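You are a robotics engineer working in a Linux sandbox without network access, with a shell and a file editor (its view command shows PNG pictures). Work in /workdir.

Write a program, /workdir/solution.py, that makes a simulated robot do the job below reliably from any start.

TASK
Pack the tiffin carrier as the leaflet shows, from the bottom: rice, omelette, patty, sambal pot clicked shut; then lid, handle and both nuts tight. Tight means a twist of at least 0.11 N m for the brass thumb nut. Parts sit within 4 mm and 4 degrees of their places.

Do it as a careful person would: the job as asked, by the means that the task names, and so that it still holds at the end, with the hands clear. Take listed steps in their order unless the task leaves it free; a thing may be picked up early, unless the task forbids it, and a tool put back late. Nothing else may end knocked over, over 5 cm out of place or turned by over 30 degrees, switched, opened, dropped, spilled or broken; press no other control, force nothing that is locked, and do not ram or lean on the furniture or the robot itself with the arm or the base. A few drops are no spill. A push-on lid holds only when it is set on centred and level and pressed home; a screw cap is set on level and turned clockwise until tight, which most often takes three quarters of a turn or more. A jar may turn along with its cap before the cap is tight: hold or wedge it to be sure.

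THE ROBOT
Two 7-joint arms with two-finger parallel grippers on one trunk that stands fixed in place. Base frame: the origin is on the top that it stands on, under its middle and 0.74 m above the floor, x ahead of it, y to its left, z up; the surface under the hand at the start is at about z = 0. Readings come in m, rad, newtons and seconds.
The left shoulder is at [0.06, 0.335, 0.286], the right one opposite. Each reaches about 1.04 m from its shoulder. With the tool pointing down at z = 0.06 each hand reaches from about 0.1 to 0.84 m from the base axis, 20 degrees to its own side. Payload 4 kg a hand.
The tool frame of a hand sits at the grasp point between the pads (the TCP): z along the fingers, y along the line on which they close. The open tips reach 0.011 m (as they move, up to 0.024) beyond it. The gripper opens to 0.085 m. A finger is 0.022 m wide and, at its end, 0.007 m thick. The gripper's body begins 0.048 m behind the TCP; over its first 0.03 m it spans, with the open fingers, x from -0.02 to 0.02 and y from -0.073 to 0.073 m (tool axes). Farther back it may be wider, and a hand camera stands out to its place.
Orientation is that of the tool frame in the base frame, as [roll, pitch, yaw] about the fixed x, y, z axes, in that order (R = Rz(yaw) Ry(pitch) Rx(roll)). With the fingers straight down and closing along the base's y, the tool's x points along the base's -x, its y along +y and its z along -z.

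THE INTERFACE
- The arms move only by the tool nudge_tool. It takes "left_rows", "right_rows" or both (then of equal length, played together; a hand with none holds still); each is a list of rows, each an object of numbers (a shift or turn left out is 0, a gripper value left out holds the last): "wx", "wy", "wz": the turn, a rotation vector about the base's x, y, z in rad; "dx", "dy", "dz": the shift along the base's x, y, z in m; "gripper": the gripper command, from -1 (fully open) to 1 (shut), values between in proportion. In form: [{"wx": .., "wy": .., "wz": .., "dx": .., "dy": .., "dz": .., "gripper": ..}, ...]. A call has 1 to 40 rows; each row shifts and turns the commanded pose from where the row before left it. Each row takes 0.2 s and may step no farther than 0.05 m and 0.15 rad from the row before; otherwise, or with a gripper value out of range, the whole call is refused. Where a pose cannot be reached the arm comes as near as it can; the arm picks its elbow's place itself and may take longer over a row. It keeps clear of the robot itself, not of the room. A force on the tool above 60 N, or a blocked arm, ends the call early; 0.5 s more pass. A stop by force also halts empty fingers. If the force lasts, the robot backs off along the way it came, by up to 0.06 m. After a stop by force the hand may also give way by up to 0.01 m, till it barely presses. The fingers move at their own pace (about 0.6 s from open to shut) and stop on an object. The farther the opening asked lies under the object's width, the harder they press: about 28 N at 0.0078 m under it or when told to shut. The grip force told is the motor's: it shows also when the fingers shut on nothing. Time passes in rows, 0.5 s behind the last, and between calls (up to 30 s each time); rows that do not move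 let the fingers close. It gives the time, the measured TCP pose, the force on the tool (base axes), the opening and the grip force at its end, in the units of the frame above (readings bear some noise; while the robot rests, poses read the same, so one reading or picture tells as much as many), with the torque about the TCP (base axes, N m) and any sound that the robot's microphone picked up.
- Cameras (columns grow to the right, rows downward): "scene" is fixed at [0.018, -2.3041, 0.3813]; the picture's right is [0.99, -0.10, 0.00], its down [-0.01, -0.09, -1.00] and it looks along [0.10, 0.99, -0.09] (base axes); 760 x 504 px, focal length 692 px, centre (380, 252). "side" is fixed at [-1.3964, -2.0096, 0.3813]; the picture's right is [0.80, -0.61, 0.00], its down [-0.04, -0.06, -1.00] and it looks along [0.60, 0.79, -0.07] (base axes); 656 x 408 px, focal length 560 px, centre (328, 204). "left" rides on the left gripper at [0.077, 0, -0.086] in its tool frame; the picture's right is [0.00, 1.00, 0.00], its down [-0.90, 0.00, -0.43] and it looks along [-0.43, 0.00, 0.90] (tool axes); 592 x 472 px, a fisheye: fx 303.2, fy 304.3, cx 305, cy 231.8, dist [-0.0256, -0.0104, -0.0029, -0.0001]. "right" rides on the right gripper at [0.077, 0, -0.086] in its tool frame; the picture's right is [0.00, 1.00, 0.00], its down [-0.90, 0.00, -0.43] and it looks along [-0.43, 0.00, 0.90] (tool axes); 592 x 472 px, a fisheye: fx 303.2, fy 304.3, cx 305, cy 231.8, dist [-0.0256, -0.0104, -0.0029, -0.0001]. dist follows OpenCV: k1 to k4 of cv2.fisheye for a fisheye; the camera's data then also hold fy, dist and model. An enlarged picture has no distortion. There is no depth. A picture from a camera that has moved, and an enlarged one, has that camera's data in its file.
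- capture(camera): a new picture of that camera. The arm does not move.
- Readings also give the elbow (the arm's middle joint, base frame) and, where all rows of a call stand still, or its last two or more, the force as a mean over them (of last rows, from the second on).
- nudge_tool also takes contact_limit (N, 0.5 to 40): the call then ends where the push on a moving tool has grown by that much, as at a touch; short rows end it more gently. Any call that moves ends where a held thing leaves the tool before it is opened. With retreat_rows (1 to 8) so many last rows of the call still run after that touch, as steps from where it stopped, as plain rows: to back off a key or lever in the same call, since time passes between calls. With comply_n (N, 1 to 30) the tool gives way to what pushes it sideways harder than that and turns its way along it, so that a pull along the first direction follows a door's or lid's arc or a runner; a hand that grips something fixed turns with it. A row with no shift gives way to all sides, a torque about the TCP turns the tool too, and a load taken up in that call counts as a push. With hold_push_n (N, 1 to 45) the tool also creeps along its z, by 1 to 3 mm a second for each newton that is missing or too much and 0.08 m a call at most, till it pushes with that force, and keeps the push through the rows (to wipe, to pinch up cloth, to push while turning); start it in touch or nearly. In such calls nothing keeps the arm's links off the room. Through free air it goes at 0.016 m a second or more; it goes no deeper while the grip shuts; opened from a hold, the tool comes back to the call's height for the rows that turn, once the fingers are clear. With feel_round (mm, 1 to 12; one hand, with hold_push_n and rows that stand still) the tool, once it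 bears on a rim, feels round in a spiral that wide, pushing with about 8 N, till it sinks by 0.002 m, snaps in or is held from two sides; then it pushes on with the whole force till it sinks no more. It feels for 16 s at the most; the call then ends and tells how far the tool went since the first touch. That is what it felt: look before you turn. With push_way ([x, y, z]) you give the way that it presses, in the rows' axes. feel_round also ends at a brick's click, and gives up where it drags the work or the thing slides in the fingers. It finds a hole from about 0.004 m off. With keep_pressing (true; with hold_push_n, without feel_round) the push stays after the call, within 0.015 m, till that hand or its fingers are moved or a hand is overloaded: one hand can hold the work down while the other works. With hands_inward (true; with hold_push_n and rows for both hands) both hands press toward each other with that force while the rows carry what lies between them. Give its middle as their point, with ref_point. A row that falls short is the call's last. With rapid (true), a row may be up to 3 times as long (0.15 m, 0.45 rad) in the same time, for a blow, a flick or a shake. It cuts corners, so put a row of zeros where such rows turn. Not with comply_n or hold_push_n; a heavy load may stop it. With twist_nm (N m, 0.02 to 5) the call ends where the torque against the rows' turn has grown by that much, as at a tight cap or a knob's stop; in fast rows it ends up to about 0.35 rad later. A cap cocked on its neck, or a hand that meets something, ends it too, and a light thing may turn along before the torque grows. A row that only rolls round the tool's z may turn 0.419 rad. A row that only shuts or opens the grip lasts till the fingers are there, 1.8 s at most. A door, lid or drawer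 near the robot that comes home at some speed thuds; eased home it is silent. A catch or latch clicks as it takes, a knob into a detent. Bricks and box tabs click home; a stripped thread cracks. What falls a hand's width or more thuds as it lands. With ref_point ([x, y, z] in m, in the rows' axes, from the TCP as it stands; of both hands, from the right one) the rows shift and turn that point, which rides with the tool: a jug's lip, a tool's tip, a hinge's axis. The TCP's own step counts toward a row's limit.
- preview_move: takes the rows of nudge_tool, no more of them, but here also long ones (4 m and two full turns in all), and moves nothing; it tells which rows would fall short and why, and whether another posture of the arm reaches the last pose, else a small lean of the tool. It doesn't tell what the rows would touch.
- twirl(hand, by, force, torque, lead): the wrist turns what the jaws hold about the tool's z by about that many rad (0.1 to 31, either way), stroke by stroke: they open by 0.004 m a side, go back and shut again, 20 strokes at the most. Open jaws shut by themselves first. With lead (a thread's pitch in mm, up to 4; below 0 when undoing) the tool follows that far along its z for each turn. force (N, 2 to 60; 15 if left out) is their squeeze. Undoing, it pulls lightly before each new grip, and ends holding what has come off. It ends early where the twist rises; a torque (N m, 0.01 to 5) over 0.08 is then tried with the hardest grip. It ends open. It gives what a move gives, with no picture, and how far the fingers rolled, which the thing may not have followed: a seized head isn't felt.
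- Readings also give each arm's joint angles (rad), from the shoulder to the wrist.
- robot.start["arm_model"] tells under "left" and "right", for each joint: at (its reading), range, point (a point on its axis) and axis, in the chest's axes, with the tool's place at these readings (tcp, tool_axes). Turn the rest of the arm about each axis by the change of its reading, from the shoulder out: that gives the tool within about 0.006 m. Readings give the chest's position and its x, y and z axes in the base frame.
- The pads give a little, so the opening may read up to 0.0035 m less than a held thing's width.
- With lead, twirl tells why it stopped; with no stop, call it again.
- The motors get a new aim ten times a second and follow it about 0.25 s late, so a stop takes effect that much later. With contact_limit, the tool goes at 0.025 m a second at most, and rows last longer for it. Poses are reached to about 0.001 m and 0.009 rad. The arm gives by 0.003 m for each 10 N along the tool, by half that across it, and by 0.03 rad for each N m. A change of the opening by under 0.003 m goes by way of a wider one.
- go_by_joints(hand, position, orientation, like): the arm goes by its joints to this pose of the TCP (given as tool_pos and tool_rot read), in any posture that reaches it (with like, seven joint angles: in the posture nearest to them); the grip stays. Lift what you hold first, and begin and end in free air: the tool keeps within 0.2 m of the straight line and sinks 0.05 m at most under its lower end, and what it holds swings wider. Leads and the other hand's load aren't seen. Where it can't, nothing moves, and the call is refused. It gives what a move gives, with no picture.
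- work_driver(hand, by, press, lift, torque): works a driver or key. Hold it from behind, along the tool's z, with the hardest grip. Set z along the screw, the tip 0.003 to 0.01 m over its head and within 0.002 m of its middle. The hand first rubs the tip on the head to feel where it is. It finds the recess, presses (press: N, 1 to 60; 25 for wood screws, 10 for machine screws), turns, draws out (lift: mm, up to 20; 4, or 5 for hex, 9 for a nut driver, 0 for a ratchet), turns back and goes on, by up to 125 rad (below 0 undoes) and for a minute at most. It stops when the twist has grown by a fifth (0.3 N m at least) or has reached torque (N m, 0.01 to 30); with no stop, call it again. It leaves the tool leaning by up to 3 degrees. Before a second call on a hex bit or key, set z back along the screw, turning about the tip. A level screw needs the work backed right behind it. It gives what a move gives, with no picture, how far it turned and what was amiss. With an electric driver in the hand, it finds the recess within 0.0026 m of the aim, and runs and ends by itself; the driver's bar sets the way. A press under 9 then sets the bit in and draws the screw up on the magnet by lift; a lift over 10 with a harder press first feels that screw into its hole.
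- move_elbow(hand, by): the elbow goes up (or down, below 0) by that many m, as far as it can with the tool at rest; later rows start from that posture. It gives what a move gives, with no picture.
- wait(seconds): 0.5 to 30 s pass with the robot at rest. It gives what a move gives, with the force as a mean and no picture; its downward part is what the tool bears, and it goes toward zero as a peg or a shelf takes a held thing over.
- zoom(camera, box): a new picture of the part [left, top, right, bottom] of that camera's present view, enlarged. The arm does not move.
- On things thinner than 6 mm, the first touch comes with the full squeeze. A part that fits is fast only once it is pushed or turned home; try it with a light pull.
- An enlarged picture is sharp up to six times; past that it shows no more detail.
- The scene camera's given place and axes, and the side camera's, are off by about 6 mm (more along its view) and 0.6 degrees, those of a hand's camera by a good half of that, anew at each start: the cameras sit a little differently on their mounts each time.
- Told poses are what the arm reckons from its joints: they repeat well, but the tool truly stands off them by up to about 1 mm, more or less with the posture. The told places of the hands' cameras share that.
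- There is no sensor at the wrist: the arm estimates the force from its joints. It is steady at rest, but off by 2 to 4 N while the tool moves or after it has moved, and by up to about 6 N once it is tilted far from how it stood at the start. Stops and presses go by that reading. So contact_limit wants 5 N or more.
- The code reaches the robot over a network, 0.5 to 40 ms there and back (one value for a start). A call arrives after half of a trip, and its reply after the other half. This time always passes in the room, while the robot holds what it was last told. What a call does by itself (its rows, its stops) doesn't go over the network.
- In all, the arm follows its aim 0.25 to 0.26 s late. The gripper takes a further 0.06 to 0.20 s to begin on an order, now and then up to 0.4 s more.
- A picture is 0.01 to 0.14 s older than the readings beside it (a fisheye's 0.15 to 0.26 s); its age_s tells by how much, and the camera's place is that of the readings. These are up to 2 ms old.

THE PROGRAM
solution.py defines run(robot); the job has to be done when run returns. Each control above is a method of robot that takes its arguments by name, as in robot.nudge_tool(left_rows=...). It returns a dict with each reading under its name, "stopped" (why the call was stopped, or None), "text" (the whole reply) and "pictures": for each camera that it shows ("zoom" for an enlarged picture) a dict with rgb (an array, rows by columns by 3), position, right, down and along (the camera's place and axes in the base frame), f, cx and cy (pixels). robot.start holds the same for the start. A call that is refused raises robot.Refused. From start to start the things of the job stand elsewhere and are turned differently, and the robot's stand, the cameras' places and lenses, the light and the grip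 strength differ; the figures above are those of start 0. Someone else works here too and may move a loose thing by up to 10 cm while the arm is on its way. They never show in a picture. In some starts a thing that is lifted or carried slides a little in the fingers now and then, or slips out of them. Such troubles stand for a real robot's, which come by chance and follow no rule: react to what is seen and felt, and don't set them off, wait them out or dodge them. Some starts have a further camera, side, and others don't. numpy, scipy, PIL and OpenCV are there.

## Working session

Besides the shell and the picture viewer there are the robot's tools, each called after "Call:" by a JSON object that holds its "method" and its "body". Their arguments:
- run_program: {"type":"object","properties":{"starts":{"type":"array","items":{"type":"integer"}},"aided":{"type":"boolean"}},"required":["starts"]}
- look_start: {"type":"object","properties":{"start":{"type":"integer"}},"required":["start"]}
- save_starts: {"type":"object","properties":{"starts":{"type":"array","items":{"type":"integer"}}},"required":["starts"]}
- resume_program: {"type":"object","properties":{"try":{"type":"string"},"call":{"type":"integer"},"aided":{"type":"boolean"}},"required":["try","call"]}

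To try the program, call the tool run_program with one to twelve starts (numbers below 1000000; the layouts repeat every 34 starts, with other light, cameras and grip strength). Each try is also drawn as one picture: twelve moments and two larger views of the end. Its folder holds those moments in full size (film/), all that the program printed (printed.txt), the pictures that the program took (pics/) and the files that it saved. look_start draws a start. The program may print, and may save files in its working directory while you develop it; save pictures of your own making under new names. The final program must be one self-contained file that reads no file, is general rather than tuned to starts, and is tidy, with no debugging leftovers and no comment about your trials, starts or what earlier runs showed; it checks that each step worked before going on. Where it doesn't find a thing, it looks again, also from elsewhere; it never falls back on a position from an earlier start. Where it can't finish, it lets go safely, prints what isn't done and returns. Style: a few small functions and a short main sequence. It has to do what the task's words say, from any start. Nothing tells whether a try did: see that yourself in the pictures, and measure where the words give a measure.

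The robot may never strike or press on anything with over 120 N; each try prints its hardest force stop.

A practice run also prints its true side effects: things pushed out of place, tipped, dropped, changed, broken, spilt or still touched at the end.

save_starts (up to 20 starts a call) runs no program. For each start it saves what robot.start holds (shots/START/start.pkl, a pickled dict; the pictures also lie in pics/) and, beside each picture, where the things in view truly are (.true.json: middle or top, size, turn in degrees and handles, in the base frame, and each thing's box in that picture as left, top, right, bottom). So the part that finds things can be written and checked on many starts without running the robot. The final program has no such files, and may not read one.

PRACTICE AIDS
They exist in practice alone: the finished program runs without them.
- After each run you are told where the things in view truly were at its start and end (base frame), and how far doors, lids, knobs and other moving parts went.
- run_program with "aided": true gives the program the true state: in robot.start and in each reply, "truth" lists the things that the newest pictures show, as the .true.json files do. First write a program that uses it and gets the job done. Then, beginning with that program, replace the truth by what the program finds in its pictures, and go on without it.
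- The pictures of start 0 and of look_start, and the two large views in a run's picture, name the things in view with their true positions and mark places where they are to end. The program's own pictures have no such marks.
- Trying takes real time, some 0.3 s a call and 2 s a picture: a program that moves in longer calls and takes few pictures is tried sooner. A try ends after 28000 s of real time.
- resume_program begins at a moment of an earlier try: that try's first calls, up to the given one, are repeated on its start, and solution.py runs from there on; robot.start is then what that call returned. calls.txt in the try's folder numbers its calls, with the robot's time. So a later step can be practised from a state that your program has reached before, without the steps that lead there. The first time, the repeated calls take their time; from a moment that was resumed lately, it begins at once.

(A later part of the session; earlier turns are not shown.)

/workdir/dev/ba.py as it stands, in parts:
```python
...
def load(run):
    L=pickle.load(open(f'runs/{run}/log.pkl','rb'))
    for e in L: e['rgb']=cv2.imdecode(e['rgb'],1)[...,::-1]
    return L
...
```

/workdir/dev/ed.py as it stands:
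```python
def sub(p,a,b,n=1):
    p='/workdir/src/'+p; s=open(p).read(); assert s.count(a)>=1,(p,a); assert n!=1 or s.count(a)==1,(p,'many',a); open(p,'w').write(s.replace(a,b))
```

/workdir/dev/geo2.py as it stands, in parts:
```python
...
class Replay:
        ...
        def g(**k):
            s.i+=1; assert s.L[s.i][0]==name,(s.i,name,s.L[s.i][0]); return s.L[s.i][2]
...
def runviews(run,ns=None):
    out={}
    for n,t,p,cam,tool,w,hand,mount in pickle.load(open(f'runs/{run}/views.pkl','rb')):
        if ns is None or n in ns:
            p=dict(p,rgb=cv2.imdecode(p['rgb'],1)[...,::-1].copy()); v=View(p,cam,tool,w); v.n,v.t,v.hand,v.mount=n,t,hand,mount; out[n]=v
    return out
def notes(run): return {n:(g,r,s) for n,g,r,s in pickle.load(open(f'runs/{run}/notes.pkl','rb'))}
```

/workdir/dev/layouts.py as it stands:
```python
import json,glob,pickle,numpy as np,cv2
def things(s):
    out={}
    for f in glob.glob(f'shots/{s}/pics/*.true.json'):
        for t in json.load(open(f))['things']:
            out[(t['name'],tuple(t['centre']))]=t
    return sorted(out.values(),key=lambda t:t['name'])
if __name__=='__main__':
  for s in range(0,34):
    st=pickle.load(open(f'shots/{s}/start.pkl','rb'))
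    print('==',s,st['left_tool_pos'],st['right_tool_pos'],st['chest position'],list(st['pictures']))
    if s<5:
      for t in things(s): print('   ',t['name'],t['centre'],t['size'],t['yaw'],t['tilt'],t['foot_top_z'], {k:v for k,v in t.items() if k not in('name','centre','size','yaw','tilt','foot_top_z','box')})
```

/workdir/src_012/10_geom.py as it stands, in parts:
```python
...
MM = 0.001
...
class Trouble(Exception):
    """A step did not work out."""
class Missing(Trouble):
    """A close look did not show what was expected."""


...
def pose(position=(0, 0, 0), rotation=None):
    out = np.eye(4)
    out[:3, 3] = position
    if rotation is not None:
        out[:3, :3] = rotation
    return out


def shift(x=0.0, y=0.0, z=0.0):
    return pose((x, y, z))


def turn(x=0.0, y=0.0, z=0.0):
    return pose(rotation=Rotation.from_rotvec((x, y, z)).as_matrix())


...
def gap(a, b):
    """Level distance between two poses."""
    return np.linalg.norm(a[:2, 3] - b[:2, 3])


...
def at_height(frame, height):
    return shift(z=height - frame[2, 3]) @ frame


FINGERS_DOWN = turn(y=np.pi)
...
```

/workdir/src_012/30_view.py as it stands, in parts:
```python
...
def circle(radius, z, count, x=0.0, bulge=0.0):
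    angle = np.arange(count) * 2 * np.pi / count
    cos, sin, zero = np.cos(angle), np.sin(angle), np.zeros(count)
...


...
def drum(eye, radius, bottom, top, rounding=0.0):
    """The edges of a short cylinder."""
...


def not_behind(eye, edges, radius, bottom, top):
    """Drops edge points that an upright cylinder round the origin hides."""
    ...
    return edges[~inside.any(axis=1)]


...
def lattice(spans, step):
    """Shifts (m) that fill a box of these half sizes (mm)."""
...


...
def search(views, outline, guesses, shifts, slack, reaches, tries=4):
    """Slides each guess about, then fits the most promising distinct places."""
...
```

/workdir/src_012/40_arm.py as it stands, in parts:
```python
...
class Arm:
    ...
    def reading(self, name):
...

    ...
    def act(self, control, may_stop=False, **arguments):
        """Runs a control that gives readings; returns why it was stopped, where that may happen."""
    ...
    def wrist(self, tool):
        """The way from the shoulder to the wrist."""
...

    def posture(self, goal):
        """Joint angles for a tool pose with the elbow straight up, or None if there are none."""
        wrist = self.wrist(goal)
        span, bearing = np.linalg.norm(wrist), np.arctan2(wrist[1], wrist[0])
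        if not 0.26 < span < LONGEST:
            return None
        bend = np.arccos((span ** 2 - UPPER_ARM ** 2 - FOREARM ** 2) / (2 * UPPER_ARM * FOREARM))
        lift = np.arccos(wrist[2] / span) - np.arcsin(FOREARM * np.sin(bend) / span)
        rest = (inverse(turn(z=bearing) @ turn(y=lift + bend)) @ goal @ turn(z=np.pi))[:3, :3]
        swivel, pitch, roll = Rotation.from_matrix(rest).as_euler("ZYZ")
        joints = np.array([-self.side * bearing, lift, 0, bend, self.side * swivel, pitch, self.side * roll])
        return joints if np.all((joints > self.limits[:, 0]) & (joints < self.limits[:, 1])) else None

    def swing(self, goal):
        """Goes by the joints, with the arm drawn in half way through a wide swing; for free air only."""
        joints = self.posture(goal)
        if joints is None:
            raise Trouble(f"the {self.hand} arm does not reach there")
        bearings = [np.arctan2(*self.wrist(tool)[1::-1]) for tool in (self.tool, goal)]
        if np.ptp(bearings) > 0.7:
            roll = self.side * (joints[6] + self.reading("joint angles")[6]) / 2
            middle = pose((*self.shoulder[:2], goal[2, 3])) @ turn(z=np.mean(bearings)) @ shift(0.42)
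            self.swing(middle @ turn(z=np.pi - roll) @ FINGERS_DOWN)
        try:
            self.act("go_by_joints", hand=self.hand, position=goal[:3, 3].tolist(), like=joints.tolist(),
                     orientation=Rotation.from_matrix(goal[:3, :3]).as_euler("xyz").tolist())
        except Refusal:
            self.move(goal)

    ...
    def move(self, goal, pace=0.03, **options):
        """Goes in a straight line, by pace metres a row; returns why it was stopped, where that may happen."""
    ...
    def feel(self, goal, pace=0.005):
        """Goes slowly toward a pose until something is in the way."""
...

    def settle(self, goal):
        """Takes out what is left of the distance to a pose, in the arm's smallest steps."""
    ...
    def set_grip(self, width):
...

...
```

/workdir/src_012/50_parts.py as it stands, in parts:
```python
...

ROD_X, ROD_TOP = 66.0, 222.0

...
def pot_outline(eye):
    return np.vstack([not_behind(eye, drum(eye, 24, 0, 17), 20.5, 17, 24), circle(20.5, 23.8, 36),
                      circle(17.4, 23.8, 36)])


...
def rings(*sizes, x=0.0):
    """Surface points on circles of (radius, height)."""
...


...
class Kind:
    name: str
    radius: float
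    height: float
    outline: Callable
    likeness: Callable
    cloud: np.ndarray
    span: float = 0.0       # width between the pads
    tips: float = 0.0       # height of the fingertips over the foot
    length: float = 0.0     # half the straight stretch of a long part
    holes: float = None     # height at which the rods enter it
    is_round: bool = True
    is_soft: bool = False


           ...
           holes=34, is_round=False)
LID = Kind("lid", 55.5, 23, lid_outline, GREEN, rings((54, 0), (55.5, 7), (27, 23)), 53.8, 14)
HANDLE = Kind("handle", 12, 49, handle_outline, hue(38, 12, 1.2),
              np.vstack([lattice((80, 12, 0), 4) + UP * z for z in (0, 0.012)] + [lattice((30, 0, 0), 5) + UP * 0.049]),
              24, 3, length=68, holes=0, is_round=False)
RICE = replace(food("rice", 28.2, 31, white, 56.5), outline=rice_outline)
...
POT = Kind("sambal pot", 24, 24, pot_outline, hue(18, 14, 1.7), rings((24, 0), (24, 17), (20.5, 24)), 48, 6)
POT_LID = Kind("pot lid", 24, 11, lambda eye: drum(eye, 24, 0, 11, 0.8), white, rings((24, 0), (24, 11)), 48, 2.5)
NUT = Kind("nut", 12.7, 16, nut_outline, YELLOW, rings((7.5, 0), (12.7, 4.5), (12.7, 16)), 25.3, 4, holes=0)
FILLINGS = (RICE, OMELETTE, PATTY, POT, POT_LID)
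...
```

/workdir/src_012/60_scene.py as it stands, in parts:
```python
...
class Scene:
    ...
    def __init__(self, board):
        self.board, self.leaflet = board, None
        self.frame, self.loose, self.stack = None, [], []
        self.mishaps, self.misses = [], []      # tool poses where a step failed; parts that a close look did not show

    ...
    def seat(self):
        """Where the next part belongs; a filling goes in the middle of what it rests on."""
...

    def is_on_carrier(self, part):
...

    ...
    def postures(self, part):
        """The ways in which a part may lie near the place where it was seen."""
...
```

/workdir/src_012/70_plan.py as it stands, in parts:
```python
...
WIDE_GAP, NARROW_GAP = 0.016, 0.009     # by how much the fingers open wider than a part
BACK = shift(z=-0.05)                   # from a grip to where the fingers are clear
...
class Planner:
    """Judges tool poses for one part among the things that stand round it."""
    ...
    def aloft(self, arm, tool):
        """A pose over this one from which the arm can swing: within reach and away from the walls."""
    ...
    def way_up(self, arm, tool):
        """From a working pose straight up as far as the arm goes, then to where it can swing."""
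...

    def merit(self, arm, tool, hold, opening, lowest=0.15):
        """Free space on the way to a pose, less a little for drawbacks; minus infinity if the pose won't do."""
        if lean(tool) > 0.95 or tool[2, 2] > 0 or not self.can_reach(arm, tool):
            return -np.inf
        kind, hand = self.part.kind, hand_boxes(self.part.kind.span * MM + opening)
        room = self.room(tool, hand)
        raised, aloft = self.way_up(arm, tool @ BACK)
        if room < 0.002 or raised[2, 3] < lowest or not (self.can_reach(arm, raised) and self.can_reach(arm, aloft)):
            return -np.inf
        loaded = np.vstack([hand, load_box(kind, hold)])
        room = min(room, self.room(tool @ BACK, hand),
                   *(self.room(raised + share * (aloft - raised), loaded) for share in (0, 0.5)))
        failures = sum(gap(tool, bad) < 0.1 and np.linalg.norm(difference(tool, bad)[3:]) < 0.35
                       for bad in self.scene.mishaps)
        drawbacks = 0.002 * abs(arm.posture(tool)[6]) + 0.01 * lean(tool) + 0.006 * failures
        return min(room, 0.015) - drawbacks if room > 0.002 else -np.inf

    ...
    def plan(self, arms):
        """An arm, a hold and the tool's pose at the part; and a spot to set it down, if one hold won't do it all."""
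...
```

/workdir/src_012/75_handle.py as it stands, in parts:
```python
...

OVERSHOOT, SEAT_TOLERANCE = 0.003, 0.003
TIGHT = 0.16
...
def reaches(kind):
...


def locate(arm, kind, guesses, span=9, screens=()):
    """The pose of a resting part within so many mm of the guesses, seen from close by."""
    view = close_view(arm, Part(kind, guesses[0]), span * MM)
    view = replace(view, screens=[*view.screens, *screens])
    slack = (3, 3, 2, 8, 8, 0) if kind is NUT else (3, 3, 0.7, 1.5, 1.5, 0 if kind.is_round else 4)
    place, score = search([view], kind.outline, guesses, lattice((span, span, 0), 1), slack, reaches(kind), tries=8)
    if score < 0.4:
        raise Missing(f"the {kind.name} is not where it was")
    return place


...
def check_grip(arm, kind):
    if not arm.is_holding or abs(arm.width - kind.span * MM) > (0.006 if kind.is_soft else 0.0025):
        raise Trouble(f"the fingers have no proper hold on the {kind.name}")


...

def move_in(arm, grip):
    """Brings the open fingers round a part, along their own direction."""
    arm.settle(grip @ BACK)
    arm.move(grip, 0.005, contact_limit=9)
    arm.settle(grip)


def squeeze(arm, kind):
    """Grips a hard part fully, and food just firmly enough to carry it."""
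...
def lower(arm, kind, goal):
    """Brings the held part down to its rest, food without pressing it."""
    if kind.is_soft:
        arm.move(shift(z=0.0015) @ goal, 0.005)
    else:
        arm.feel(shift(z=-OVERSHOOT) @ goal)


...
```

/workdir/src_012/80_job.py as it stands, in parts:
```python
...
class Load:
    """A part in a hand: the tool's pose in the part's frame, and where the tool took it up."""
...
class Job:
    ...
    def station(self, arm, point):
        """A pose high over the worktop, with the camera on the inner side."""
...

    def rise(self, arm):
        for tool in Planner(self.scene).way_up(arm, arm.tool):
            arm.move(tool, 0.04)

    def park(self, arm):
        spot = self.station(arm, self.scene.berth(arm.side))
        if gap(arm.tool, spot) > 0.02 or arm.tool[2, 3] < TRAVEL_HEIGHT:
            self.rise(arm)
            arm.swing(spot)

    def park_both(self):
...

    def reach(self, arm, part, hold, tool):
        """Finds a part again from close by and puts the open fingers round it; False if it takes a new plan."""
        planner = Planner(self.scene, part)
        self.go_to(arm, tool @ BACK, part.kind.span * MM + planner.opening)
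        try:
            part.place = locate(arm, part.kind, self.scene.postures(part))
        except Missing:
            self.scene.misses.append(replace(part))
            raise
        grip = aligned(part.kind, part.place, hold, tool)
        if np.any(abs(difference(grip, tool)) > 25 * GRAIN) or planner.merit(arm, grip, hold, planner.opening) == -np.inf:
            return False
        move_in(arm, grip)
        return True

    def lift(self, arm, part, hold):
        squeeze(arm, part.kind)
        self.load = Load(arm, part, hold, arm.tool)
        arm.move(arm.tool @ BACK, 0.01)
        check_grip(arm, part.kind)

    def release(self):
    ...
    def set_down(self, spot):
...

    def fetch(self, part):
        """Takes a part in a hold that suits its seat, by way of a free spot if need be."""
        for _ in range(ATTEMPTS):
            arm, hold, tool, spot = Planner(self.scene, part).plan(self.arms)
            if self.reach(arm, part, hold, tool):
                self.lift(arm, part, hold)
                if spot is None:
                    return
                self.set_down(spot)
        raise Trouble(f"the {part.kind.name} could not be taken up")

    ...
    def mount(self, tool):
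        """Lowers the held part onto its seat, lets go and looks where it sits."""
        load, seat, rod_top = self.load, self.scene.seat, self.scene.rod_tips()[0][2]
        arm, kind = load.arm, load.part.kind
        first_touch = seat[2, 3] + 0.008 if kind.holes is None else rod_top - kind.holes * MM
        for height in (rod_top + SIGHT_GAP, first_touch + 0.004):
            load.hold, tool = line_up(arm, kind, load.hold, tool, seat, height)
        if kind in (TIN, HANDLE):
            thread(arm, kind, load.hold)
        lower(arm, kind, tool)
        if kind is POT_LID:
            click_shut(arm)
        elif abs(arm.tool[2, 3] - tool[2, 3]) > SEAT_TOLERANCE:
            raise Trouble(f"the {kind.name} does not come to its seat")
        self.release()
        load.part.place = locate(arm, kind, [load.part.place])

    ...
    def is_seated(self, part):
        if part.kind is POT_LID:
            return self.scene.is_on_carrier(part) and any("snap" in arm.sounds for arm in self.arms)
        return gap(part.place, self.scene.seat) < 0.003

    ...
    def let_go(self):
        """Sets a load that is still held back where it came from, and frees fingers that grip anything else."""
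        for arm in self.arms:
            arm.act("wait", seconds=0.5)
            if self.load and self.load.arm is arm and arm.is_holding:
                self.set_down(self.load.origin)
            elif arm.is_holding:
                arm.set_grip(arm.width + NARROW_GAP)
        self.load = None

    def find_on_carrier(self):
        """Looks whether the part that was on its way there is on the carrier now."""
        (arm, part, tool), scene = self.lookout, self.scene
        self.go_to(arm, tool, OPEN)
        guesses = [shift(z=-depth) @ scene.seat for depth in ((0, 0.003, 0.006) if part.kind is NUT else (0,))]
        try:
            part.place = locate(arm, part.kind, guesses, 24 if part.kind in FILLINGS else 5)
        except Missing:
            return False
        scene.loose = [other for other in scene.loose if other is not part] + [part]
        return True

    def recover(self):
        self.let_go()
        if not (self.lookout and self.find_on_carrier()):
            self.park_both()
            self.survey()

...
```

```bash
cd /workdir; grep -H "locate pot lid" runs/012_*/out.txt runs/011_*/out.txt | awk '{for(i=1;i<=NF;i++) if($i=="lid"){ if($(i+1)<0.7) print; break}}' | cut -c1-200; grep -H -E "locate (omelette|patty|rice) 0\.[45]" runs/012_*/out.txt | cut -c1-200
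```

```text
runs/012_start13/out.txt:[490 706s]   locate pot lid 0.49 at [282.44  67.9  159.87] tilt 0.1 | err [-14.56 431.89] foot 8 tilt 0 moved 4.4
runs/012_start17/out.txt:[517 752s]   locate pot lid 0.49 at [ 253.4  -196.86  159.78] tilt 0.3 | err [-269.63  396.16] foot -1 tilt 12 moved 5.2
runs/012_start17/out.txt:[549 796s]   locate pot lid 0.41 at [ 246.73 -204.97  155.42] tilt 0.4 | err [-4.31 -4.96] foot 160 tilt 0 moved 7.2
runs/012_start26/out.txt:[426 584s]   locate pot lid 0.53 at [273.17   3.59 159.91] tilt 0.4 | err [-19.86 346.56] foot 8 tilt 0 moved 5.0
runs/012_start26/out.txt:[484 670s]   locate pot lid 0.62 at [272.25  -0.62 159.15] tilt 0.7 | err [ 0.22 -0.56] foot 160 tilt 0 moved 0.6
runs/012_start28/out.txt:[432 610s]   locate pot lid 0.46 at [303.39 -49.46 159.95] tilt 0.2 | err [ 58.41 315.54] foot 8 tilt 0 moved 1.0
runs/012_start28/out.txt:[472 672s]   locate pot lid 0.45 at [307.2  -47.05 159.95] tilt 0.2 | err [-125.78  229.94] foot 8 tilt 0 moved 5.5
runs/012_start28/out.txt:[478 681s]   locate pot lid 0.52 at [308.66 -45.07 159.9 ] tilt 0.3 | err [-124.33  231.9 ] foot 8 tilt 0 moved 2.5
runs/012_start28/out.txt:[490 695s]   locate pot lid 0.45 at [305.03 -50.5  159.94] tilt 0.2 | err [-127.95  226.5 ] foot 8 tilt 0 moved 2.4
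runs/012_start28/out.txt:[499 718s]   locate pot lid 0.41 at [306.28 -56.22 159.92] tilt 0.2 | err [-126.71  220.78] foot 8 tilt 0 moved 5.9
runs/012_start28/out.txt:[516 748s]   locate pot lid 0.46 at [308.25 -48.56 159.96] tilt 0.2 | err [-124.74  228.43] foot 8 tilt 0 moved 5.8
runs/012_start28/out.txt:[521 758s]   locate pot lid 0.50 at [309.73 -47.87 159.93] tilt 0.0 | err [-123.27  229.12] foot 8 tilt 0 moved 1.6
runs/012_start28/out.txt:[537 778s]   locate pot lid 0.42 at [307.47 -47.14 159.96] tilt 0.2 | err [-125.51  229.84] foot 8 tilt 0 moved 5.7
runs/012_start28/out.txt:[546 800s]   locate pot lid 0.45 at [308.1  -50.4  159.97] tilt 0.2 | err [-124.88  226.59] foot 8 tilt 0 moved 3.3
runs/012_start28/out.txt:[561 826s]   locate pot lid 0.54 at [305.13 -51.82 159.94] tilt 0.2 | err [-127.85  225.19] foot 8 tilt 0 moved 2.9
runs/012_start28/out.txt:[570 848s]   locate pot lid 0.43 at [306.73 -56.48 159.91] tilt 0.2 | err [-126.26  220.53] foot 8 tilt 0 moved 4.9
runs/012_start28/out.txt:[587 876s]   locate pot lid 0.43 at [311.15 -49.54 159.96] tilt 0.2 | err [-121.84  227.44] foot 8 tilt 0 moved 8.5
runs/012_start28/out.txt:[596 897s]   locate pot lid 0.48 at [306.96 -52.08 159.94] tilt 0.2 | err [-126.04  224.9 ] foot 8 tilt 0 moved 4.9
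runs/012_start28/out.txt:[613 925s]   locate pot lid 0.54 at [307.53 -51.55 159.87] tilt 0.2 | err [-125.45  225.45] foot 8 tilt 0 moved 5.0
runs/012_start28/out.txt:[618 936s]   locate pot lid 0.60 at [306.67 -45.75 159.82] tilt 0.3 | err [-126.31  231.24] foot 8 tilt 0 moved 5.9
runs/012_start28/out.txt:[623 946s]   locate pot lid 0.57 at [307.51 -51.46 159.83] tilt 0.3 | err [-125.47  225.55] foot 8 tilt 0 moved 5.8
runs/012_start3/out.txt:[412 583s]   locate pot lid 0.45 at [325.66 116.08 159.9 ] tilt 0.3 | err [134.66 431.05] foot 8 tilt 0 moved 5.2
runs/012_start3/out.txt:[464 666s]   locate pot lid 0.41 at [321.11 112.44 156.55] tilt 0.6 | err [-0.89 -0.62] foot 160 tilt 0 moved 2.0
runs/012_start31/out.txt:[681 1080s]   locate pot lid 0.40 at [376.07 110.43 160.02] tilt 0.4 | err [205.09 354.46] foot 0 tilt 16 moved 7.5
runs/012_start31/out.txt:[735 1166s]   locate pot lid 0.41 at [372.   116.05 156.18] tilt 0.2 | err [-2.02 -1.95] foot 160 tilt 0 moved 3.5
runs/012_start33/out.txt:[416 580s]   locate pot lid 0.44 at [311.6   11.08 159.91] tilt 0.1 | err [-263.39  400.08] foot 0 tilt 0 moved 5.0
runs/012_start4/out.txt:[684 1079s]   locate pot lid 0.47 at [248.36  42.93 159.87] tilt 0.4 | err [-164.68  183.91] foot 8 tilt 0 moved 4.7
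runs/012_start5/out.txt:[618 952s]   locate pot lid 0.46 at [349.61  31.56 159.97] tilt 0.2 | err [ 54.59 495.57] foot -1 tilt 11 moved 5.6
runs/012_start5/out.txt:[658 1005s]   locate pot lid 0.61 at [344.34  30.02 158.29] tilt 0.2 | err [-0.68  0.01] foot 160 tilt 0 moved 1.9
runs/012_start9/out.txt:[498 726s]   locate pot lid 0.49 at [323.69   7.38 159.86] tilt 0.5 | err [116.65 459.4 ] foot -2 tilt 13 moved 5.4
runs/012_start9/out.txt:[550 814s]   locate pot lid 0.58 at [323.32  11.72 158.63] tilt 0.4 | err [ 0.28 -0.28] foot 160 tilt 0 moved 1.0
runs/012_start10/out.txt:[60 98s]   locate rice 0.47 at [326.51 -51.86  16.89] tilt 0.2 | err [ 177.55 -313.89] foot 0 tilt 0 moved 27.2
runs/012_start10/out.txt:[143 247s]   locate rice 0.50 at [148.47 260.55  -0.14] tilt 0.4 | err [-0.47 -0.53] foot 0 tilt 0 moved 1.1
runs/012_start10/out.txt:[180 319s]   locate rice 0.50 at [148.68 259.7    0.13] tilt 0.2 | err [-0.28 -0.34] foot 0 tilt 0 moved 1.3
runs/012_start10/out.txt:[218 393s]   locate rice 0.46 at [153.94 258.36   3.89] tilt 8.5 | err [ 2.64 -0.64] foot 0 tilt 0 moved 7.0
runs/012_start10/out.txt:[269 479s]   locate rice 0.56 at [146.44 257.06  -0.02] tilt 0.4 | err [-0.48 -0.02] foot 0 tilt 0 moved 1.5
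runs/012_start10/out.txt:[339 609s]   locate rice 0.56 at [146.08 258.41  -0.05] tilt 0.4 | err [-0.84  0.32] foot 0 tilt 0 moved 1.6
runs/012_start13/out.txt:[71 113s]   locate rice 0.45 at [303.5   84.4   16.92] tilt 0.1 | err [ -10.48 -425.59] foot 0 tilt 0 moved 30.0
runs/012_start17/out.txt:[70 113s]   locate rice 0.47 at [ 272.22 -179.39   16.83] tilt 0.3 | err [ 122.13 -389.34] foot -2 tilt 9 moved 30.3
runs/012_start26/out.txt:[70 107s]   locate rice 0.45 at [295.32 -12.    16.92] tilt 0.4 | err [ -23.76 -381.06] foot 8 tilt 0 moved 24.9
runs/012_start28/out.txt:[69 104s]   locate rice 0.43 at [303.52 -27.7   16.98] tilt 0.2 | err [ -78.43 -401.72] foot 8 tilt 0 moved 22.4
runs/012_start3/out.txt:[71 123s]   locate rice 0.41 at [337.95 135.82  16.94] tilt 0.3 | err [172.97  29.74] foot -1 tilt 12 moved 28.3
runs/012_start3/out.txt:[116 186s]   locate rice 0.56 at [321.44 113.74  16.92] tilt 0.4 | err [-0.52 -0.35] foot 17 tilt 0 moved 1.2
runs/012_start31/out.txt:[71 114s]   locate rice 0.43 at [396.11 111.08  17.06] tilt 0.3 | err [ 251.12 -377.83] foot -2 tilt 9 moved 23.6
runs/012_start31/out.txt:[227 394s]   locate rice 0.59 at [372.86 115.54  19.09] tilt 0.6 | err [ 1.92 -0.29] foot 17 tilt 0 moved 1.3
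runs/012_start31/out.txt:[232 399s]   locate rice 0.51 at [369.9  116.23  17.03] tilt 0.3 | err [-1.04  0.3 ] foot 17 tilt 0 moved 1.7
runs/012_start31/out.txt:[386 656s]   locate omelette 0.47 at [399.33 478.36   7.98] tilt 0.0 | err [-0.67 -0.64] foot 6 tilt 14 moved 4.3
runs/012_start33/out.txt:[66 101s]   locate rice 0.45 at [287.54  17.68  16.91] tilt 0.2 | err [ 226.57 -149.29] foot 0 tilt 0 moved 25.7
runs/012_start33/out.txt:[200 289s]   locate omelette 0.59 at [309.46   6.44  61.11] tilt 0.3 | err [ 0.45 -1.51] foot 59 tilt 0 moved 1.3
runs/012_start33/out.txt:[306 431s]   locate patty 0.54 at [311.14   8.33 103.43] tilt 0.3 | err [1.18 1.31] foot 101 tilt 0 moved 1.2
runs/012_start4/out.txt:[138 223s]   locate rice 0.44 at [262.76  61.56  16.89] tilt 0.4 | err [ 102.64 -302.47] foot -2 tilt 11 moved 26.6
runs/012_start4/out.txt:[280 498s]   locate rice 0.45 at [248.04  40.47  18.67] tilt 0.7 | err [-0.11  1.36] foot 17 tilt 0 moved 0.8
runs/012_start5/out.txt:[67 105s]   locate rice 0.42 at [362.96  49.04  16.99] tilt 0.3 | err [ 160.93 -359.88] foot 8 tilt 0 moved 27.8
runs/012_start9/out.txt:[68 103s]   locate rice 0.47 at [345.26  -5.23  16.96] tilt 0.4 | err [ 175.16 -350.18] foot -2 tilt 14 moved 28.3
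runs/012_start9/out.txt:[74 112s]   locate rice 0.57 at [172.04 344.56   6.51] tilt 12.7 | err [-1.38 -0.43] foot -2 tilt 14 moved 0.8
```

```bash
cd /workdir; grep -v "^\[.*  \(rod\|twirl\)" runs/012_start28/out.txt | sed -n '/PACK pot lid/,$p' | cut -c1-170 | head -50; cat > dev/t_after.py <<'E'
exec(open('dev/geo2.py').read())
import re
for r in sorted(glob.glob('runs/012_*')):
    T=open(r+'/out.txt').read().split('\n'); run=r[5:]
    for i,l in enumerate(T):
        m=re.match(r'\[(\d+) .*locate pot lid (\S+)',l)
        if m and ('snap' in T[i-1] or 'lower' in T[i-1]):
            n=int(m[1]); v=runviews(run,[n])[n]; g,p,s=notes(run)[n]
            t=[t for t in v.t if t['name']=='sambal pot lid'][0]
            q,sc=search([v],POT_LID.outline,[at_height(g,.160)],lattice((9,9,0),1),(3,3,.7,1.5,1.5,0),reaches(POT_LID),tries=8)
            print(run,n,'%.2f'%s,'guess z %.1f'%(g[2,3]*1e3),'new %.2f'%sc,(q[:2,3]-t['centre'][:2])*1e3)
E
python dev/t_after.py
```

```text
[432 610s] PACK pot lid
[432 610s]  plan pot lid right lean 23 relay
[438 620s]   locate pot lid 0.96 at [ 246.26 -365.31    8.2 ] tilt 0.4 | err [ 1.23 -0.3 ] foot 8 tilt 0 moved 1.5
[443 627s]   squeeze w 47.9 g 32.8
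[444 629s]  set down [ 461.93 -418.58   34.69]
[450 642s]   lower 0.2 F [-1.1, -2.9, 2.3] off [-0.03  0.28] stop
[452 644s]  plan pot lid right lean 0 
[457 652s]   locate pot lid 0.97 at [ 459.42 -417.93    8.24] tilt 0.0 | err [0.42 0.07] foot 8 tilt 0 moved 0.4
[462 659s]   squeeze w 47.9 g 32.6
[466 667s]   ! go_by_joints thud stopped (right hand): the held thing left the tool; the commanded pose is now the measured one
Trouble: stopped (right hand): the held thing left the tool; the commanded pose is now the measured one
[472 672s]   locate pot lid 0.45 at [307.2  -47.05 159.95] tilt 0.2 | err [-125.78  229.94] foot 8 tilt 0 moved 5.5
[472 672s]  on carrier? True 0.45
[472 672s] PACK pot lid
[472 672s]  plan pot lid right lean 0 
[478 681s]   locate pot lid 0.52 at [308.66 -45.07 159.9 ] tilt 0.3 | err [-124.33  231.9 ] foot 8 tilt 0 moved 2.5
Trouble: the fingers have no proper hold on the pot lid
[490 695s]   locate pot lid 0.45 at [305.03 -50.5  159.94] tilt 0.2 | err [-127.95  226.5 ] foot 8 tilt 0 moved 2.4
[490 695s]  on carrier? True 0.45
[490 695s] PACK pot lid
[490 695s]  plan pot lid left lean 0 
[499 718s]   locate pot lid 0.41 at [306.28 -56.22 159.92] tilt 0.2 | err [-126.71  220.78] foot 8 tilt 0 moved 5.9
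Trouble: the fingers have no proper hold on the pot lid
[516 748s]   locate pot lid 0.46 at [308.25 -48.56 159.96] tilt 0.2 | err [-124.74  228.43] foot 8 tilt 0 moved 5.8
[516 748s]  on carrier? True 0.46
[516 748s] PACK pot lid
[516 748s]  plan pot lid right lean 0 
[521 758s]   locate pot lid 0.50 at [309.73 -47.87 159.93] tilt 0.0 | err [-123.27  229.12] foot 8 tilt 0 moved 1.6
Trouble: the fingers have no proper hold on the pot lid
[537 778s]   locate pot lid 0.42 at [307.47 -47.14 159.96] tilt 0.2 | err [-125.51  229.84] foot 8 tilt 0 moved 5.7
[537 778s]  on carrier? True 0.42
[537 778s] PACK pot lid
[537 778s]  plan pot lid left lean 0 
[546 800s]   locate pot lid 0.45 at [308.1  -50.4  159.97] tilt 0.2 | err [-124.88  226.59] foot 8 tilt 0 moved 3.3
Trouble: the fingers have no proper hold on the pot lid
[561 826s]   locate pot lid 0.54 at [305.13 -51.82 159.94] tilt 0.2 | err [-127.85  225.19] foot 8 tilt 0 moved 2.9
[561 826s]  on carrier? True 0.54
[561 826s] PACK pot lid
[561 826s]  plan pot lid left lean 0 
[570 848s]   locate pot lid 0.43 at [306.73 -56.48 159.91] tilt 0.2 | err [-126.26  220.53] foot 8 tilt 0 moved 4.9
Trouble: the fingers have no proper hold on the pot lid
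[587 876s]   locate pot lid 0.43 at [311.15 -49.54 159.96] tilt 0.2 | err [-121.84  227.44] foot 8 tilt 0 moved 8.5
[587 876s]  on carrier? True 0.43
[587 876s] PACK pot lid
[587 876s]  plan pot lid left lean 0 
[596 897s]   locate pot lid 0.48 at [306.96 -52.08 159.94] tilt 0.2 | err [-126.04  224.9 ] foot 8 tilt 0 moved 4.9
Trouble: the fingers have no proper hold on the pot lid
[613 925s]   locate pot lid 0.54 at [307.53 -51.55 159.87] tilt 0.2 | err [-125.45  225.45] foot 8 tilt 0 moved 5.0
[613 925s]  on carrier? True 0.54
[613 925s] PACK pot lid
012_start13 542 0.98 guess z 160.2 new 0.98 [-0.07  0.17]
012_start17 549 0.41 guess z 155.5 new 0.96 [ 0.39 -0.01]
012_start26 484 0.62 guess z 158.6 new 0.97 [ 0.45 -0.03]
012_start3 464 0.41 guess z 156.5 new 0.95 [-0.02  0.28]
012_start31 735 0.41 guess z 156.2 new 0.98 [-0.12  0.16]
012_start33 452 0.96 guess z 159.6 new 0.98 [ 0.82 -0.41]
012_start4 717 0.96 guess z 159.9 new 0.96 [0.41 0.44]
012_start5 658 0.61 guess z 158.3 new 0.96 [0.22 1.05]
012_start9 550 0.58 guess z 158.4 new 0.97 [0.68 0.64]
```

```bash
cd /workdir; python - <<'E'
exec(open('dev/ed.py').read())
# arm: joints move only
s=open('src/40_arm.py').read()
a=s.index('    def swing(self, goal):'); b=s.index('        try:\n            self.act("go_by_joints"')
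s=s[:a]+'''    def bearing(self, tool):
        return np.arctan2(*self.wrist(tool)[1::-1])

    def swing(self, goal):
        """Goes by the joints, or else in a straight line; for free air only."""
        joints = self.posture(goal)
        if joints is None:
            raise Trouble(f"the {self.hand} arm does not reach there")
'''+s[b:]
s=s.replace("span, bearing = np.linalg.norm(wrist), np.arctan2(wrist[1], wrist[0])","span, bearing = np.linalg.norm(wrist), self.bearing(goal)")
open('src/40_arm.py','w').write(s)
sub('70_plan.py','''    def merit(self, arm''','''    def way_round(self, arm, goal):
        """The poses that keep the arm drawn in and ahead of the trunk through a wide swing, and then the goal."""
        if (joints := arm.posture(goal)) is None:
            return [goal]
        start, end = (arm.bearing(arm.tool), arm.reading("joint angles")[6]), (arm.bearing(goal), joints[6])
        foot = pose((*arm.shoulder[:2], goal[2, 3]))
        return [self.aloft(arm, foot @ turn(z=np.clip(bearing, -0.8, 0.8)) @ shift(0.42)
                           @ turn(z=np.pi - arm.side * roll) @ FINGERS_DOWN)
                for bearing, roll in np.linspace(start, end, int(abs(end[0] - start[0]) / 0.7) + 2)[1:-1]] + [goal]

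    def merit(self, arm''')
sub('80_job.py','''    def rise(self, arm):
        for tool in Planner(self.scene).way_up(arm, arm.tool):
            arm.move(tool, 0.04)
''','''    def travel(self, arm, goal):
        """Rises into free air and swings to a pose there."""
        planner = Planner(self.scene)
        for tool in planner.way_up(arm, arm.tool):
            arm.move(tool, 0.04)
        for tool in planner.way_round(arm, goal):
            arm.swing(tool)
''')
sub('80_job.py','''            self.rise(arm)
            arm.swing(spot)
''','''            self.travel(arm, spot)
''')
sub('80_job.py','''            self.rise(arm)
            arm.swing(aloft)
''','''            self.travel(arm, aloft)
''')
sub('80_job.py','''            self.rise(arm)
            arm.swing(self.station(''','''            self.travel(arm, self.station(''')
# lift
sub('80_job.py','''        squeeze(arm, part.kind)
        self.load = Load(arm, part, hold, arm.tool)
        arm.move(arm.tool @ BACK, 0.01)
''','''        self.load = Load(arm, part, hold, arm.tool)
        for tool in (shift(z=0.012) @ arm.tool, arm.tool @ BACK):
            arm.move(tool, 0.01)
''')
sub('80_job.py','''    def reach(self, arm, part, hold, tool):
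        """Finds a part again from close by and puts the open fingers round it; False if it takes a new plan."""''','''    def grasp(self, arm, part, hold, tool):
        """Finds a part again from close by and grips it; False if it takes a new plan."""''')
sub('80_job.py','''        try:
            part.place = locate(arm, part.kind, self.scene.postures(part))
        except Missing:
            self.scene.misses.append(replace(part))
            raise
''','''        part.place = locate(arm, part.kind, self.scene.postures(part))
''')
sub('80_job.py','''        move_in(arm, grip)
        return True
''','''        move_in(arm, grip)
        squeeze(arm, part.kind)
        return True
''')
sub('80_job.py','''            if self.reach(arm, part, hold, tool):
                self.lift(arm, part, hold)
                if spot is None:
                    return
                self.set_down(spot)
''','''            try:
                if not self.grasp(arm, part, hold, tool):
                    continue
            except Missing:
                self.scene.misses.append(replace(part))
                raise
            self.lift(arm, part, hold)
            if spot is None:
                return
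            self.set_down(spot)
''')
sub('75_handle.py','raise Trouble(f"the fingers have no proper hold','raise Missing(f"the fingers have no proper hold')
sub('10_geom.py','"""A close look did not show what was expected."""','"""A close look or a grip did not find what was expected."""')
sub('60_scene.py','parts that a close look did not show','parts that were not where they seemed')
# thresholds
sub('50_parts.py','''    is_round: bool = True
''','''    proof: float = 0.4      # share of its outline that a close look has to bear out
    is_round: bool = True
''')
sub('50_parts.py','(27, 23)), 53.8, 14)','(27, 23)), 53.8, 14, proof=0.55)')
sub('50_parts.py','24, 3, length=68, holes=0, is_round=False','24, 3, length=68, holes=0, proof=0.32, is_round=False')
sub('50_parts.py','white, rings((24, 0), (24, 11)), 48, 2.5)','white, rings((24, 0), (24, 11)),\n               48, 2.5, proof=0.68)')
sub('75_handle.py','''    if score < 0.4:
        raise Missing(f"the {kind.name} is not''','''    if score < kind.proof:
        raise Missing(f"the {kind.name} is not''')
sub('50_parts.py','''    return np.vstack([not_behind(eye, drum(eye, 24, 0, 17), 20.5, 17, 24), circle(20.5, 23.8, 36),
                      circle(17.4, 23.8, 36)])''','''    return np.vstack([not_behind(eye, drum(eye, 24, 1.5, 16.4), 20.3, 17.5, 23), circle(20.5, 22.7, 36),
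                      circle(17.4, 23.2, 36)])''')
sub('80_job.py','''            part.place = locate(arm, part.kind, guesses, 24 if part.kind in FILLINGS else 5)
        except Missing:
            return False
''','''            place = locate(arm, part.kind, guesses, 21 if part.kind in FILLINGS else 5)
        except Missing:
            return False
        if gap(place, scene.seat) > TIN_INSIDE - part.kind.radius * MM and part.kind in FILLINGS:
            return False
        part.place = place
''')
sub('80_job.py','load.part.place = locate(arm, kind, [load.part.place])','load.part.place = locate(arm, kind, [at_height(load.part.place, seat[2, 3])])')
sub('80_job.py','''            elif arm.is_holding:
                arm.set_grip(arm.width + NARROW_GAP)''','''            elif arm.is_holding or self.load and self.load.arm is arm:
                arm.set_grip(arm.width + NARROW_GAP)''')
sub('80_job.py','''        self.let_go()
        if not (self.lookout and self.find_on_carrier()):''','''        """Looks for the part on the carrier, unless such a look has just misled; else looks at everything anew."""
        self.let_go()
        misses = self.scene.misses
        was_misled = misses and self.scene.is_on_carrier(misses[-1]) and misses.pop()
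        if was_misled or not (self.lookout and self.find_on_carrier()):''')
sub('80_job.py','return gap(part.place, self.scene.seat) < 0.003','return gap(part.place, self.scene.seat) < (0.0025 if part.kind.holes is None else 0.004)')
sub('75_handle.py','''        arm.feel(shift(z=-OVERSHOOT) @ goal)
''','''        arm.feel(shift(z=-OVERSHOOT) @ goal)
''')
sub('75_handle.py','OVERSHOOT, SEAT_TOLERANCE = 0.003, 0.003','OVERSHOOT, SEAT_TOLERANCE = 0.006, 0.005')
E
grep -h "lower" runs/012_*/out.txt | awk '{print $4}' | sort -n | awk '{a[NR]=$1} END{print a[1],a[2],a[3],a[5],a[int(NR/2)],a[NR-8],a[NR-7],a[NR-6],a[NR-5],a[NR-4],a[NR-3],a[NR-2],a[NR-1],a[NR]}'; python dev/stats.py 012; grep -h -B3 -A2 "lower" runs/012_*/out.txt | grep -A4 "hold.*" | grep -B2 -A0 "locate sambal pot" | cut -c1-170 | head -60
```

```text
-3.7 -2.6 -2.4 -2.3 -0.2 2.0 2.0 2.0 2.2 2.3 2.6 2.9 3.8 57.9
tin 44 hscore 0.46/0.64/0.75 herr 0.2/0.7/1.3 hz -1.2/-0.1/4.1 dz -2.4/-0.6/57.9 off 0.0/0.6/1.2 lscore 0.55/0.75/0.89 lerr 0.1/0.7/1.5 lz -2.8/-0.7/1.6
rice 10 hscore 0.68/0.74/0.89 herr 0.3/0.5/2.4 hz -2.0/0.2/0.6 dz 0.8/1.4/2.2 off 0.1/0.6/0.9 lscore 0.45/0.66/0.76 lerr 0.3/1.1/1.9 lz 0.5/1.2/2.1
omelette 12 hscore 0.41/0.94/0.98 herr 0.2/0.5/0.8 hz -1.0/0.3/2.0 dz 0.6/1.4/2.3 off 0.1/0.3/0.9 lscore 0.59/0.86/0.94 lerr 0.2/0.6/1.6 lz 0.3/0.9/2.1
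patty 10 hscore 0.58/0.77/0.83 herr 0.1/0.5/1.1 hz -1.2/-0.3/0.3 dz 1.0/1.4/2.6 off 0.2/0.5/1.4 lscore 0.54/0.86/0.90 lerr 0.4/0.6/1.8 lz 0.8/1.0/2.4
sambal pot 10 hscore 0.57/0.70/0.75 herr 0.4/0.9/1.7 hz -1.7/-1.1/-0.2 dz -2.3/-1.4/-0.6 off 0.1/0.7/1.5 lscore 0.77/0.80/0.83 lerr 0.3/0.9/1.2 lz -2.0/-1.4/-0.8
pot lid 9 hscore 0.56/0.77/0.96 herr 0.3/0.7/1.0 hz -0.2/0.6/0.8 dz 0.1/0.9/1.3 off 0.0/0.4/0.7 lscore 0.41/0.61/0.98 lerr 0.2/0.7/6.6 lz -4.6/-1.4/0.6
lid 9 hscore 0.65/0.78/0.84 herr 0.2/0.5/1.1 hz -0.8/-0.3/0.7 dz -1.0/-0.9/-0.4 off 0.4/0.6/0.9 lscore 0.76/0.86/0.89 lerr 0.1/0.6/1.1 lz -0.9/-0.6/-0.4
handle 9 hscore 0.56/0.65/0.74 herr 0.5/1.0/1.4 hz -0.6/0.3/1.3 dz -2.1/-0.6/1.2 off 0.2/0.5/0.8 lscore 0.42/0.48/0.52 lerr 0.2/0.6/1.4 lz -2.0/-0.7/0.9
nut 18 hscore 0.55/0.74/0.83 herr 0.0/0.9/1.5 hz -1.7/-0.7/0.1 dz -1.7/-0.8/-0.2 off 0.1/0.4/0.8 lscore 0.62/0.69/0.73 lerr 0.0/0.4/0.9 lz -1.2/-0.3/0.4
[476 693s]   hold 0.73 [-0.2  -0.02  0.13  0.03  0.22  0.  ] at [279.11  66.02 154.81] tilt 0.5 | err [-0.96 -0.05] foot 155 tilt 2 g 34.2
[478 696s]   lower -0.6 F [1.5, 0.4, 1.2] off [ 0.22 -0.64] stop
[482 700s]   locate sambal pot 0.80 at [278.96  65.14 142.15] tilt 0.7 | err [-0.93 -0.75] foot 143 tilt 0 moved 0.3
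[487 704s]   locate sambal pot 0.82 at [279.16  65.25 142.67] tilt 0.5 | err [-0.77 -0.68] foot 143 tilt 0 moved 0.7
--
[504 740s]   hold 0.72 [-0.13 -0.    0.1   0.04 -0.17 -0.  ] at [ 251.17 -201.72  155.96] tilt 0.2 | err [-0.85 -0.67] foot 157 tilt 2 g 23.5
[506 743s]   lower -1.8 F [-0.1, 0.3, -0.8] off [0.59 0.4 ] stop
[510 746s]   locate sambal pot 0.81 at [ 250.35 -201.01  141.05] tilt 1.2 | err [-0.48 -0.82] foot 143 tilt 0 moved 0.3
[515 751s]   locate sambal pot 0.78 at [ 251.1  -200.29  142.41] tilt 0.3 | err [ 0.14 -0.25] foot 143 tilt 0 moved 1.4
--
[412 570s]   hold 0.75 [-1.35 -0.03  1.06  0.05  0.25  0.  ] at [272.41   0.89 156.6 ] tilt 0.5 | err [-0.67 -0.19] foot 157 tilt 1 g 31.1
[415 574s]   lower -0.9 F [-0.7, -2.4, 2.3] off [-0.72 -0.04] stop
[419 578s]   locate sambal pot 0.80 at [271.29  -0.98 142.1 ] tilt 0.3 | err [-0.66  0.05] foot 143 tilt 0 moved 0.2
[424 582s]   locate sambal pot 0.77 at [271.51  -0.75 142.71] tilt 0.2 | err [-0.45  0.27] foot 143 tilt 0 moved 0.6
--
[419 598s]   hold 0.70 [ 0.27  0.02 -0.26 -0.04 -0.51  0.  ] at [302.73 -48.64 154.57] tilt 0.4 | err [-0.18 -0.67] foot 156 tilt 2 g 32.1
[421 601s]   lower -1.9 F [-0.7, -0.7, -0.1] off [-0.22 -0.27] stop
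[425 604s]   locate sambal pot 0.79 at [302.65 -50.18 141.21] tilt 1.4 | err [-0.13 -0.98] foot 143 tilt 0 moved 0.2
[430 609s]   locate sambal pot 0.80 at [303.02 -49.27 142.61] tilt 0.8 | err [ 0.15 -0.18] foot 143 tilt 0 moved 0.6
--
[399 569s]   hold 0.62 [ 0.26  0.03 -0.25  0.04 -0.74 -0.  ] at [322.1  112.61 155.32] tilt 0.6 | err [-0.78 -1.38] foot 157 tilt 1 g 25.0
[401 572s]   lower -2.3 F [-2.6, -4.1, 8.9] off [-0.78  0.48] 
[405 576s]   locate sambal pot 0.83 at [321.65 112.79 141.01] tilt 0.9 | err [-0.26 -0.03] foot 143 tilt 0 moved 0.3
[410 581s]   locate sambal pot 0.74 at [322.38 113.22 142.49] tilt 0.3 | err [0.42 0.25] foot 143 tilt 0 moved 1.0
--
[668 1067s]   hold 0.66 [ 0.2   0.01 -0.15  0.03 -0.28  0.  ] at [371.81 117.07 154.32] tilt 0.4 | err [-0.15 -0.85] foot 155 tilt 1 g 25.7
[670 1070s]   lower -1.3 F [0.3, 0.3, 3.2] off [0.55 0.27] stop
[674 1074s]   locate sambal pot 0.82 at [372.9  117.13 141.61] tilt 1.0 | err [-0.95 -0.72] foot 143 tilt 0 moved 0.2
[679 1078s]   locate sambal pot 0.77 at [373.62 117.34 142.44] tilt 0.5 | err [-0.31 -0.59] foot 143 tilt 0 moved 1.2
--
[401 566s]   hold 0.72 [-1.36 -0.02 -3.57 -0.    0.44  0.  ] at [311.12   8.68 151.77] tilt 0.6 | err [ 0.07 -0.44] foot 152 tilt 1 g 35.4
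[405 571s]   lower -1.2 F [0.1, -0.7, 1.7] off [-0.58 -0.45] stop
[409 574s]   locate sambal pot 0.77 at [309.13   6.64 141.63] tilt 0.8 | err [ 0.25 -0.26] foot 143 tilt 0 moved 0.2
[414 579s]   locate sambal pot 0.75 at [309.56   6.83 142.49] tilt 0.2 | err [ 0.59 -0.14] foot 143 tilt 0 moved 0.4
--
[671 1066s]   hold 0.70 [ 0.24  0.04 -0.24  0.07 -0.31  0.  ] at [248.37  38.15 154.84] tilt 0.5 | err [ 0.28 -0.8 ] foot 156 tilt 2 g 42.3
[673 1069s]   lower -1.3 F [-0.4, -1.2, 3.1] off [ 0.9  -0.39] stop
[677 1073s]   locate sambal pot 0.77 at [249.19  38.29 141.7 ] tilt 0.8 | err [ 0.16 -0.55] foot 143 tilt 0 moved 0.8
[682 1077s]   locate sambal pot 0.77 at [249.24  38.57 142.66] tilt 0.4 | err [ 0.24 -0.36] foot 143 tilt 0 moved 0.9
--
[604 938s]   hold 0.57 [-0.09  0.11  0.17  0.02 -1.4   0.11] at [342.8   29.21 154.62] tilt 1.3 | err [-0.99 -0.61] foot 156 tilt 1 g 26.6
[607 942s]   lower -2.1 F [1.0, -0.6, 5.7] off [1.25 0.79] 
[611 946s]   locate sambal pot 0.81 at [344.13  30.45 141.05] tilt 1.2 | err [-0.68 -0.38] foot 143 tilt 0 moved 0.4
[616 950s]   locate sambal pot 0.77 at [344.88  30.67 142.52] tilt 0.6 | err [-0.01 -0.27] foot 143 tilt 0 moved 2.7
--
[482 711s]   hold 0.63 [-0.59 -0.11  0.5  -0.05 -1.18 -0.  ] at [322.37  11.87 155.47] tilt 0.7 | err [-1.55  0.74] foot 157 tilt 0 g 24.2
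[486 715s]   lower -1.5 F [-0.7, -0.3, 2.5] off [ 0.07 -0.04] stop
[490 719s]   locate sambal pot 0.79 at [321.69  12.34 141.56] tilt 0.6 | err [-1.2   0.26] foot 143 tilt 0 moved 0.1
[496 724s]   locate sambal pot 0.73 at [322.05  11.58 142.61] tilt 0.2 | err [-0.92 -0.47] foot 143 tilt 0 moved 0.8
```

```bash
cd /workdir; python - <<'E'
exec(open('dev/ed.py').read())
sub('80_job.py','21 if part.kind in FILLINGS else 5','24 if part.kind in FILLINGS else 5')
sub('80_job.py','if gap(place, scene.seat) > TIN_INSIDE - part.kind.radius * MM and part.kind in FILLINGS:','if part.kind in FILLINGS and gap(place, scene.seat) > (TIN_INSIDE - part.kind.radius) * MM:')
sub('50_parts.py','ROD_X, ROD_TOP = 66.0, 222.0','ROD_X, ROD_TOP, TIN_INSIDE = 66.0, 222.0, 49.5')
sub('75_handle.py','''        arm.feel(shift(z=-OVERSHOOT) @ goal)
''','''        arm.feel(shift(z=-OVERSHOOT) @ goal)
    if kind in FILLINGS:
        arm.settle(at_height(goal, arm.tool[2, 3]))
''')
E
python dev/show.py 3 012_start5:TIN:473,483,496,204,200 012_start4:TIN:40
```

```text
(no output)
```

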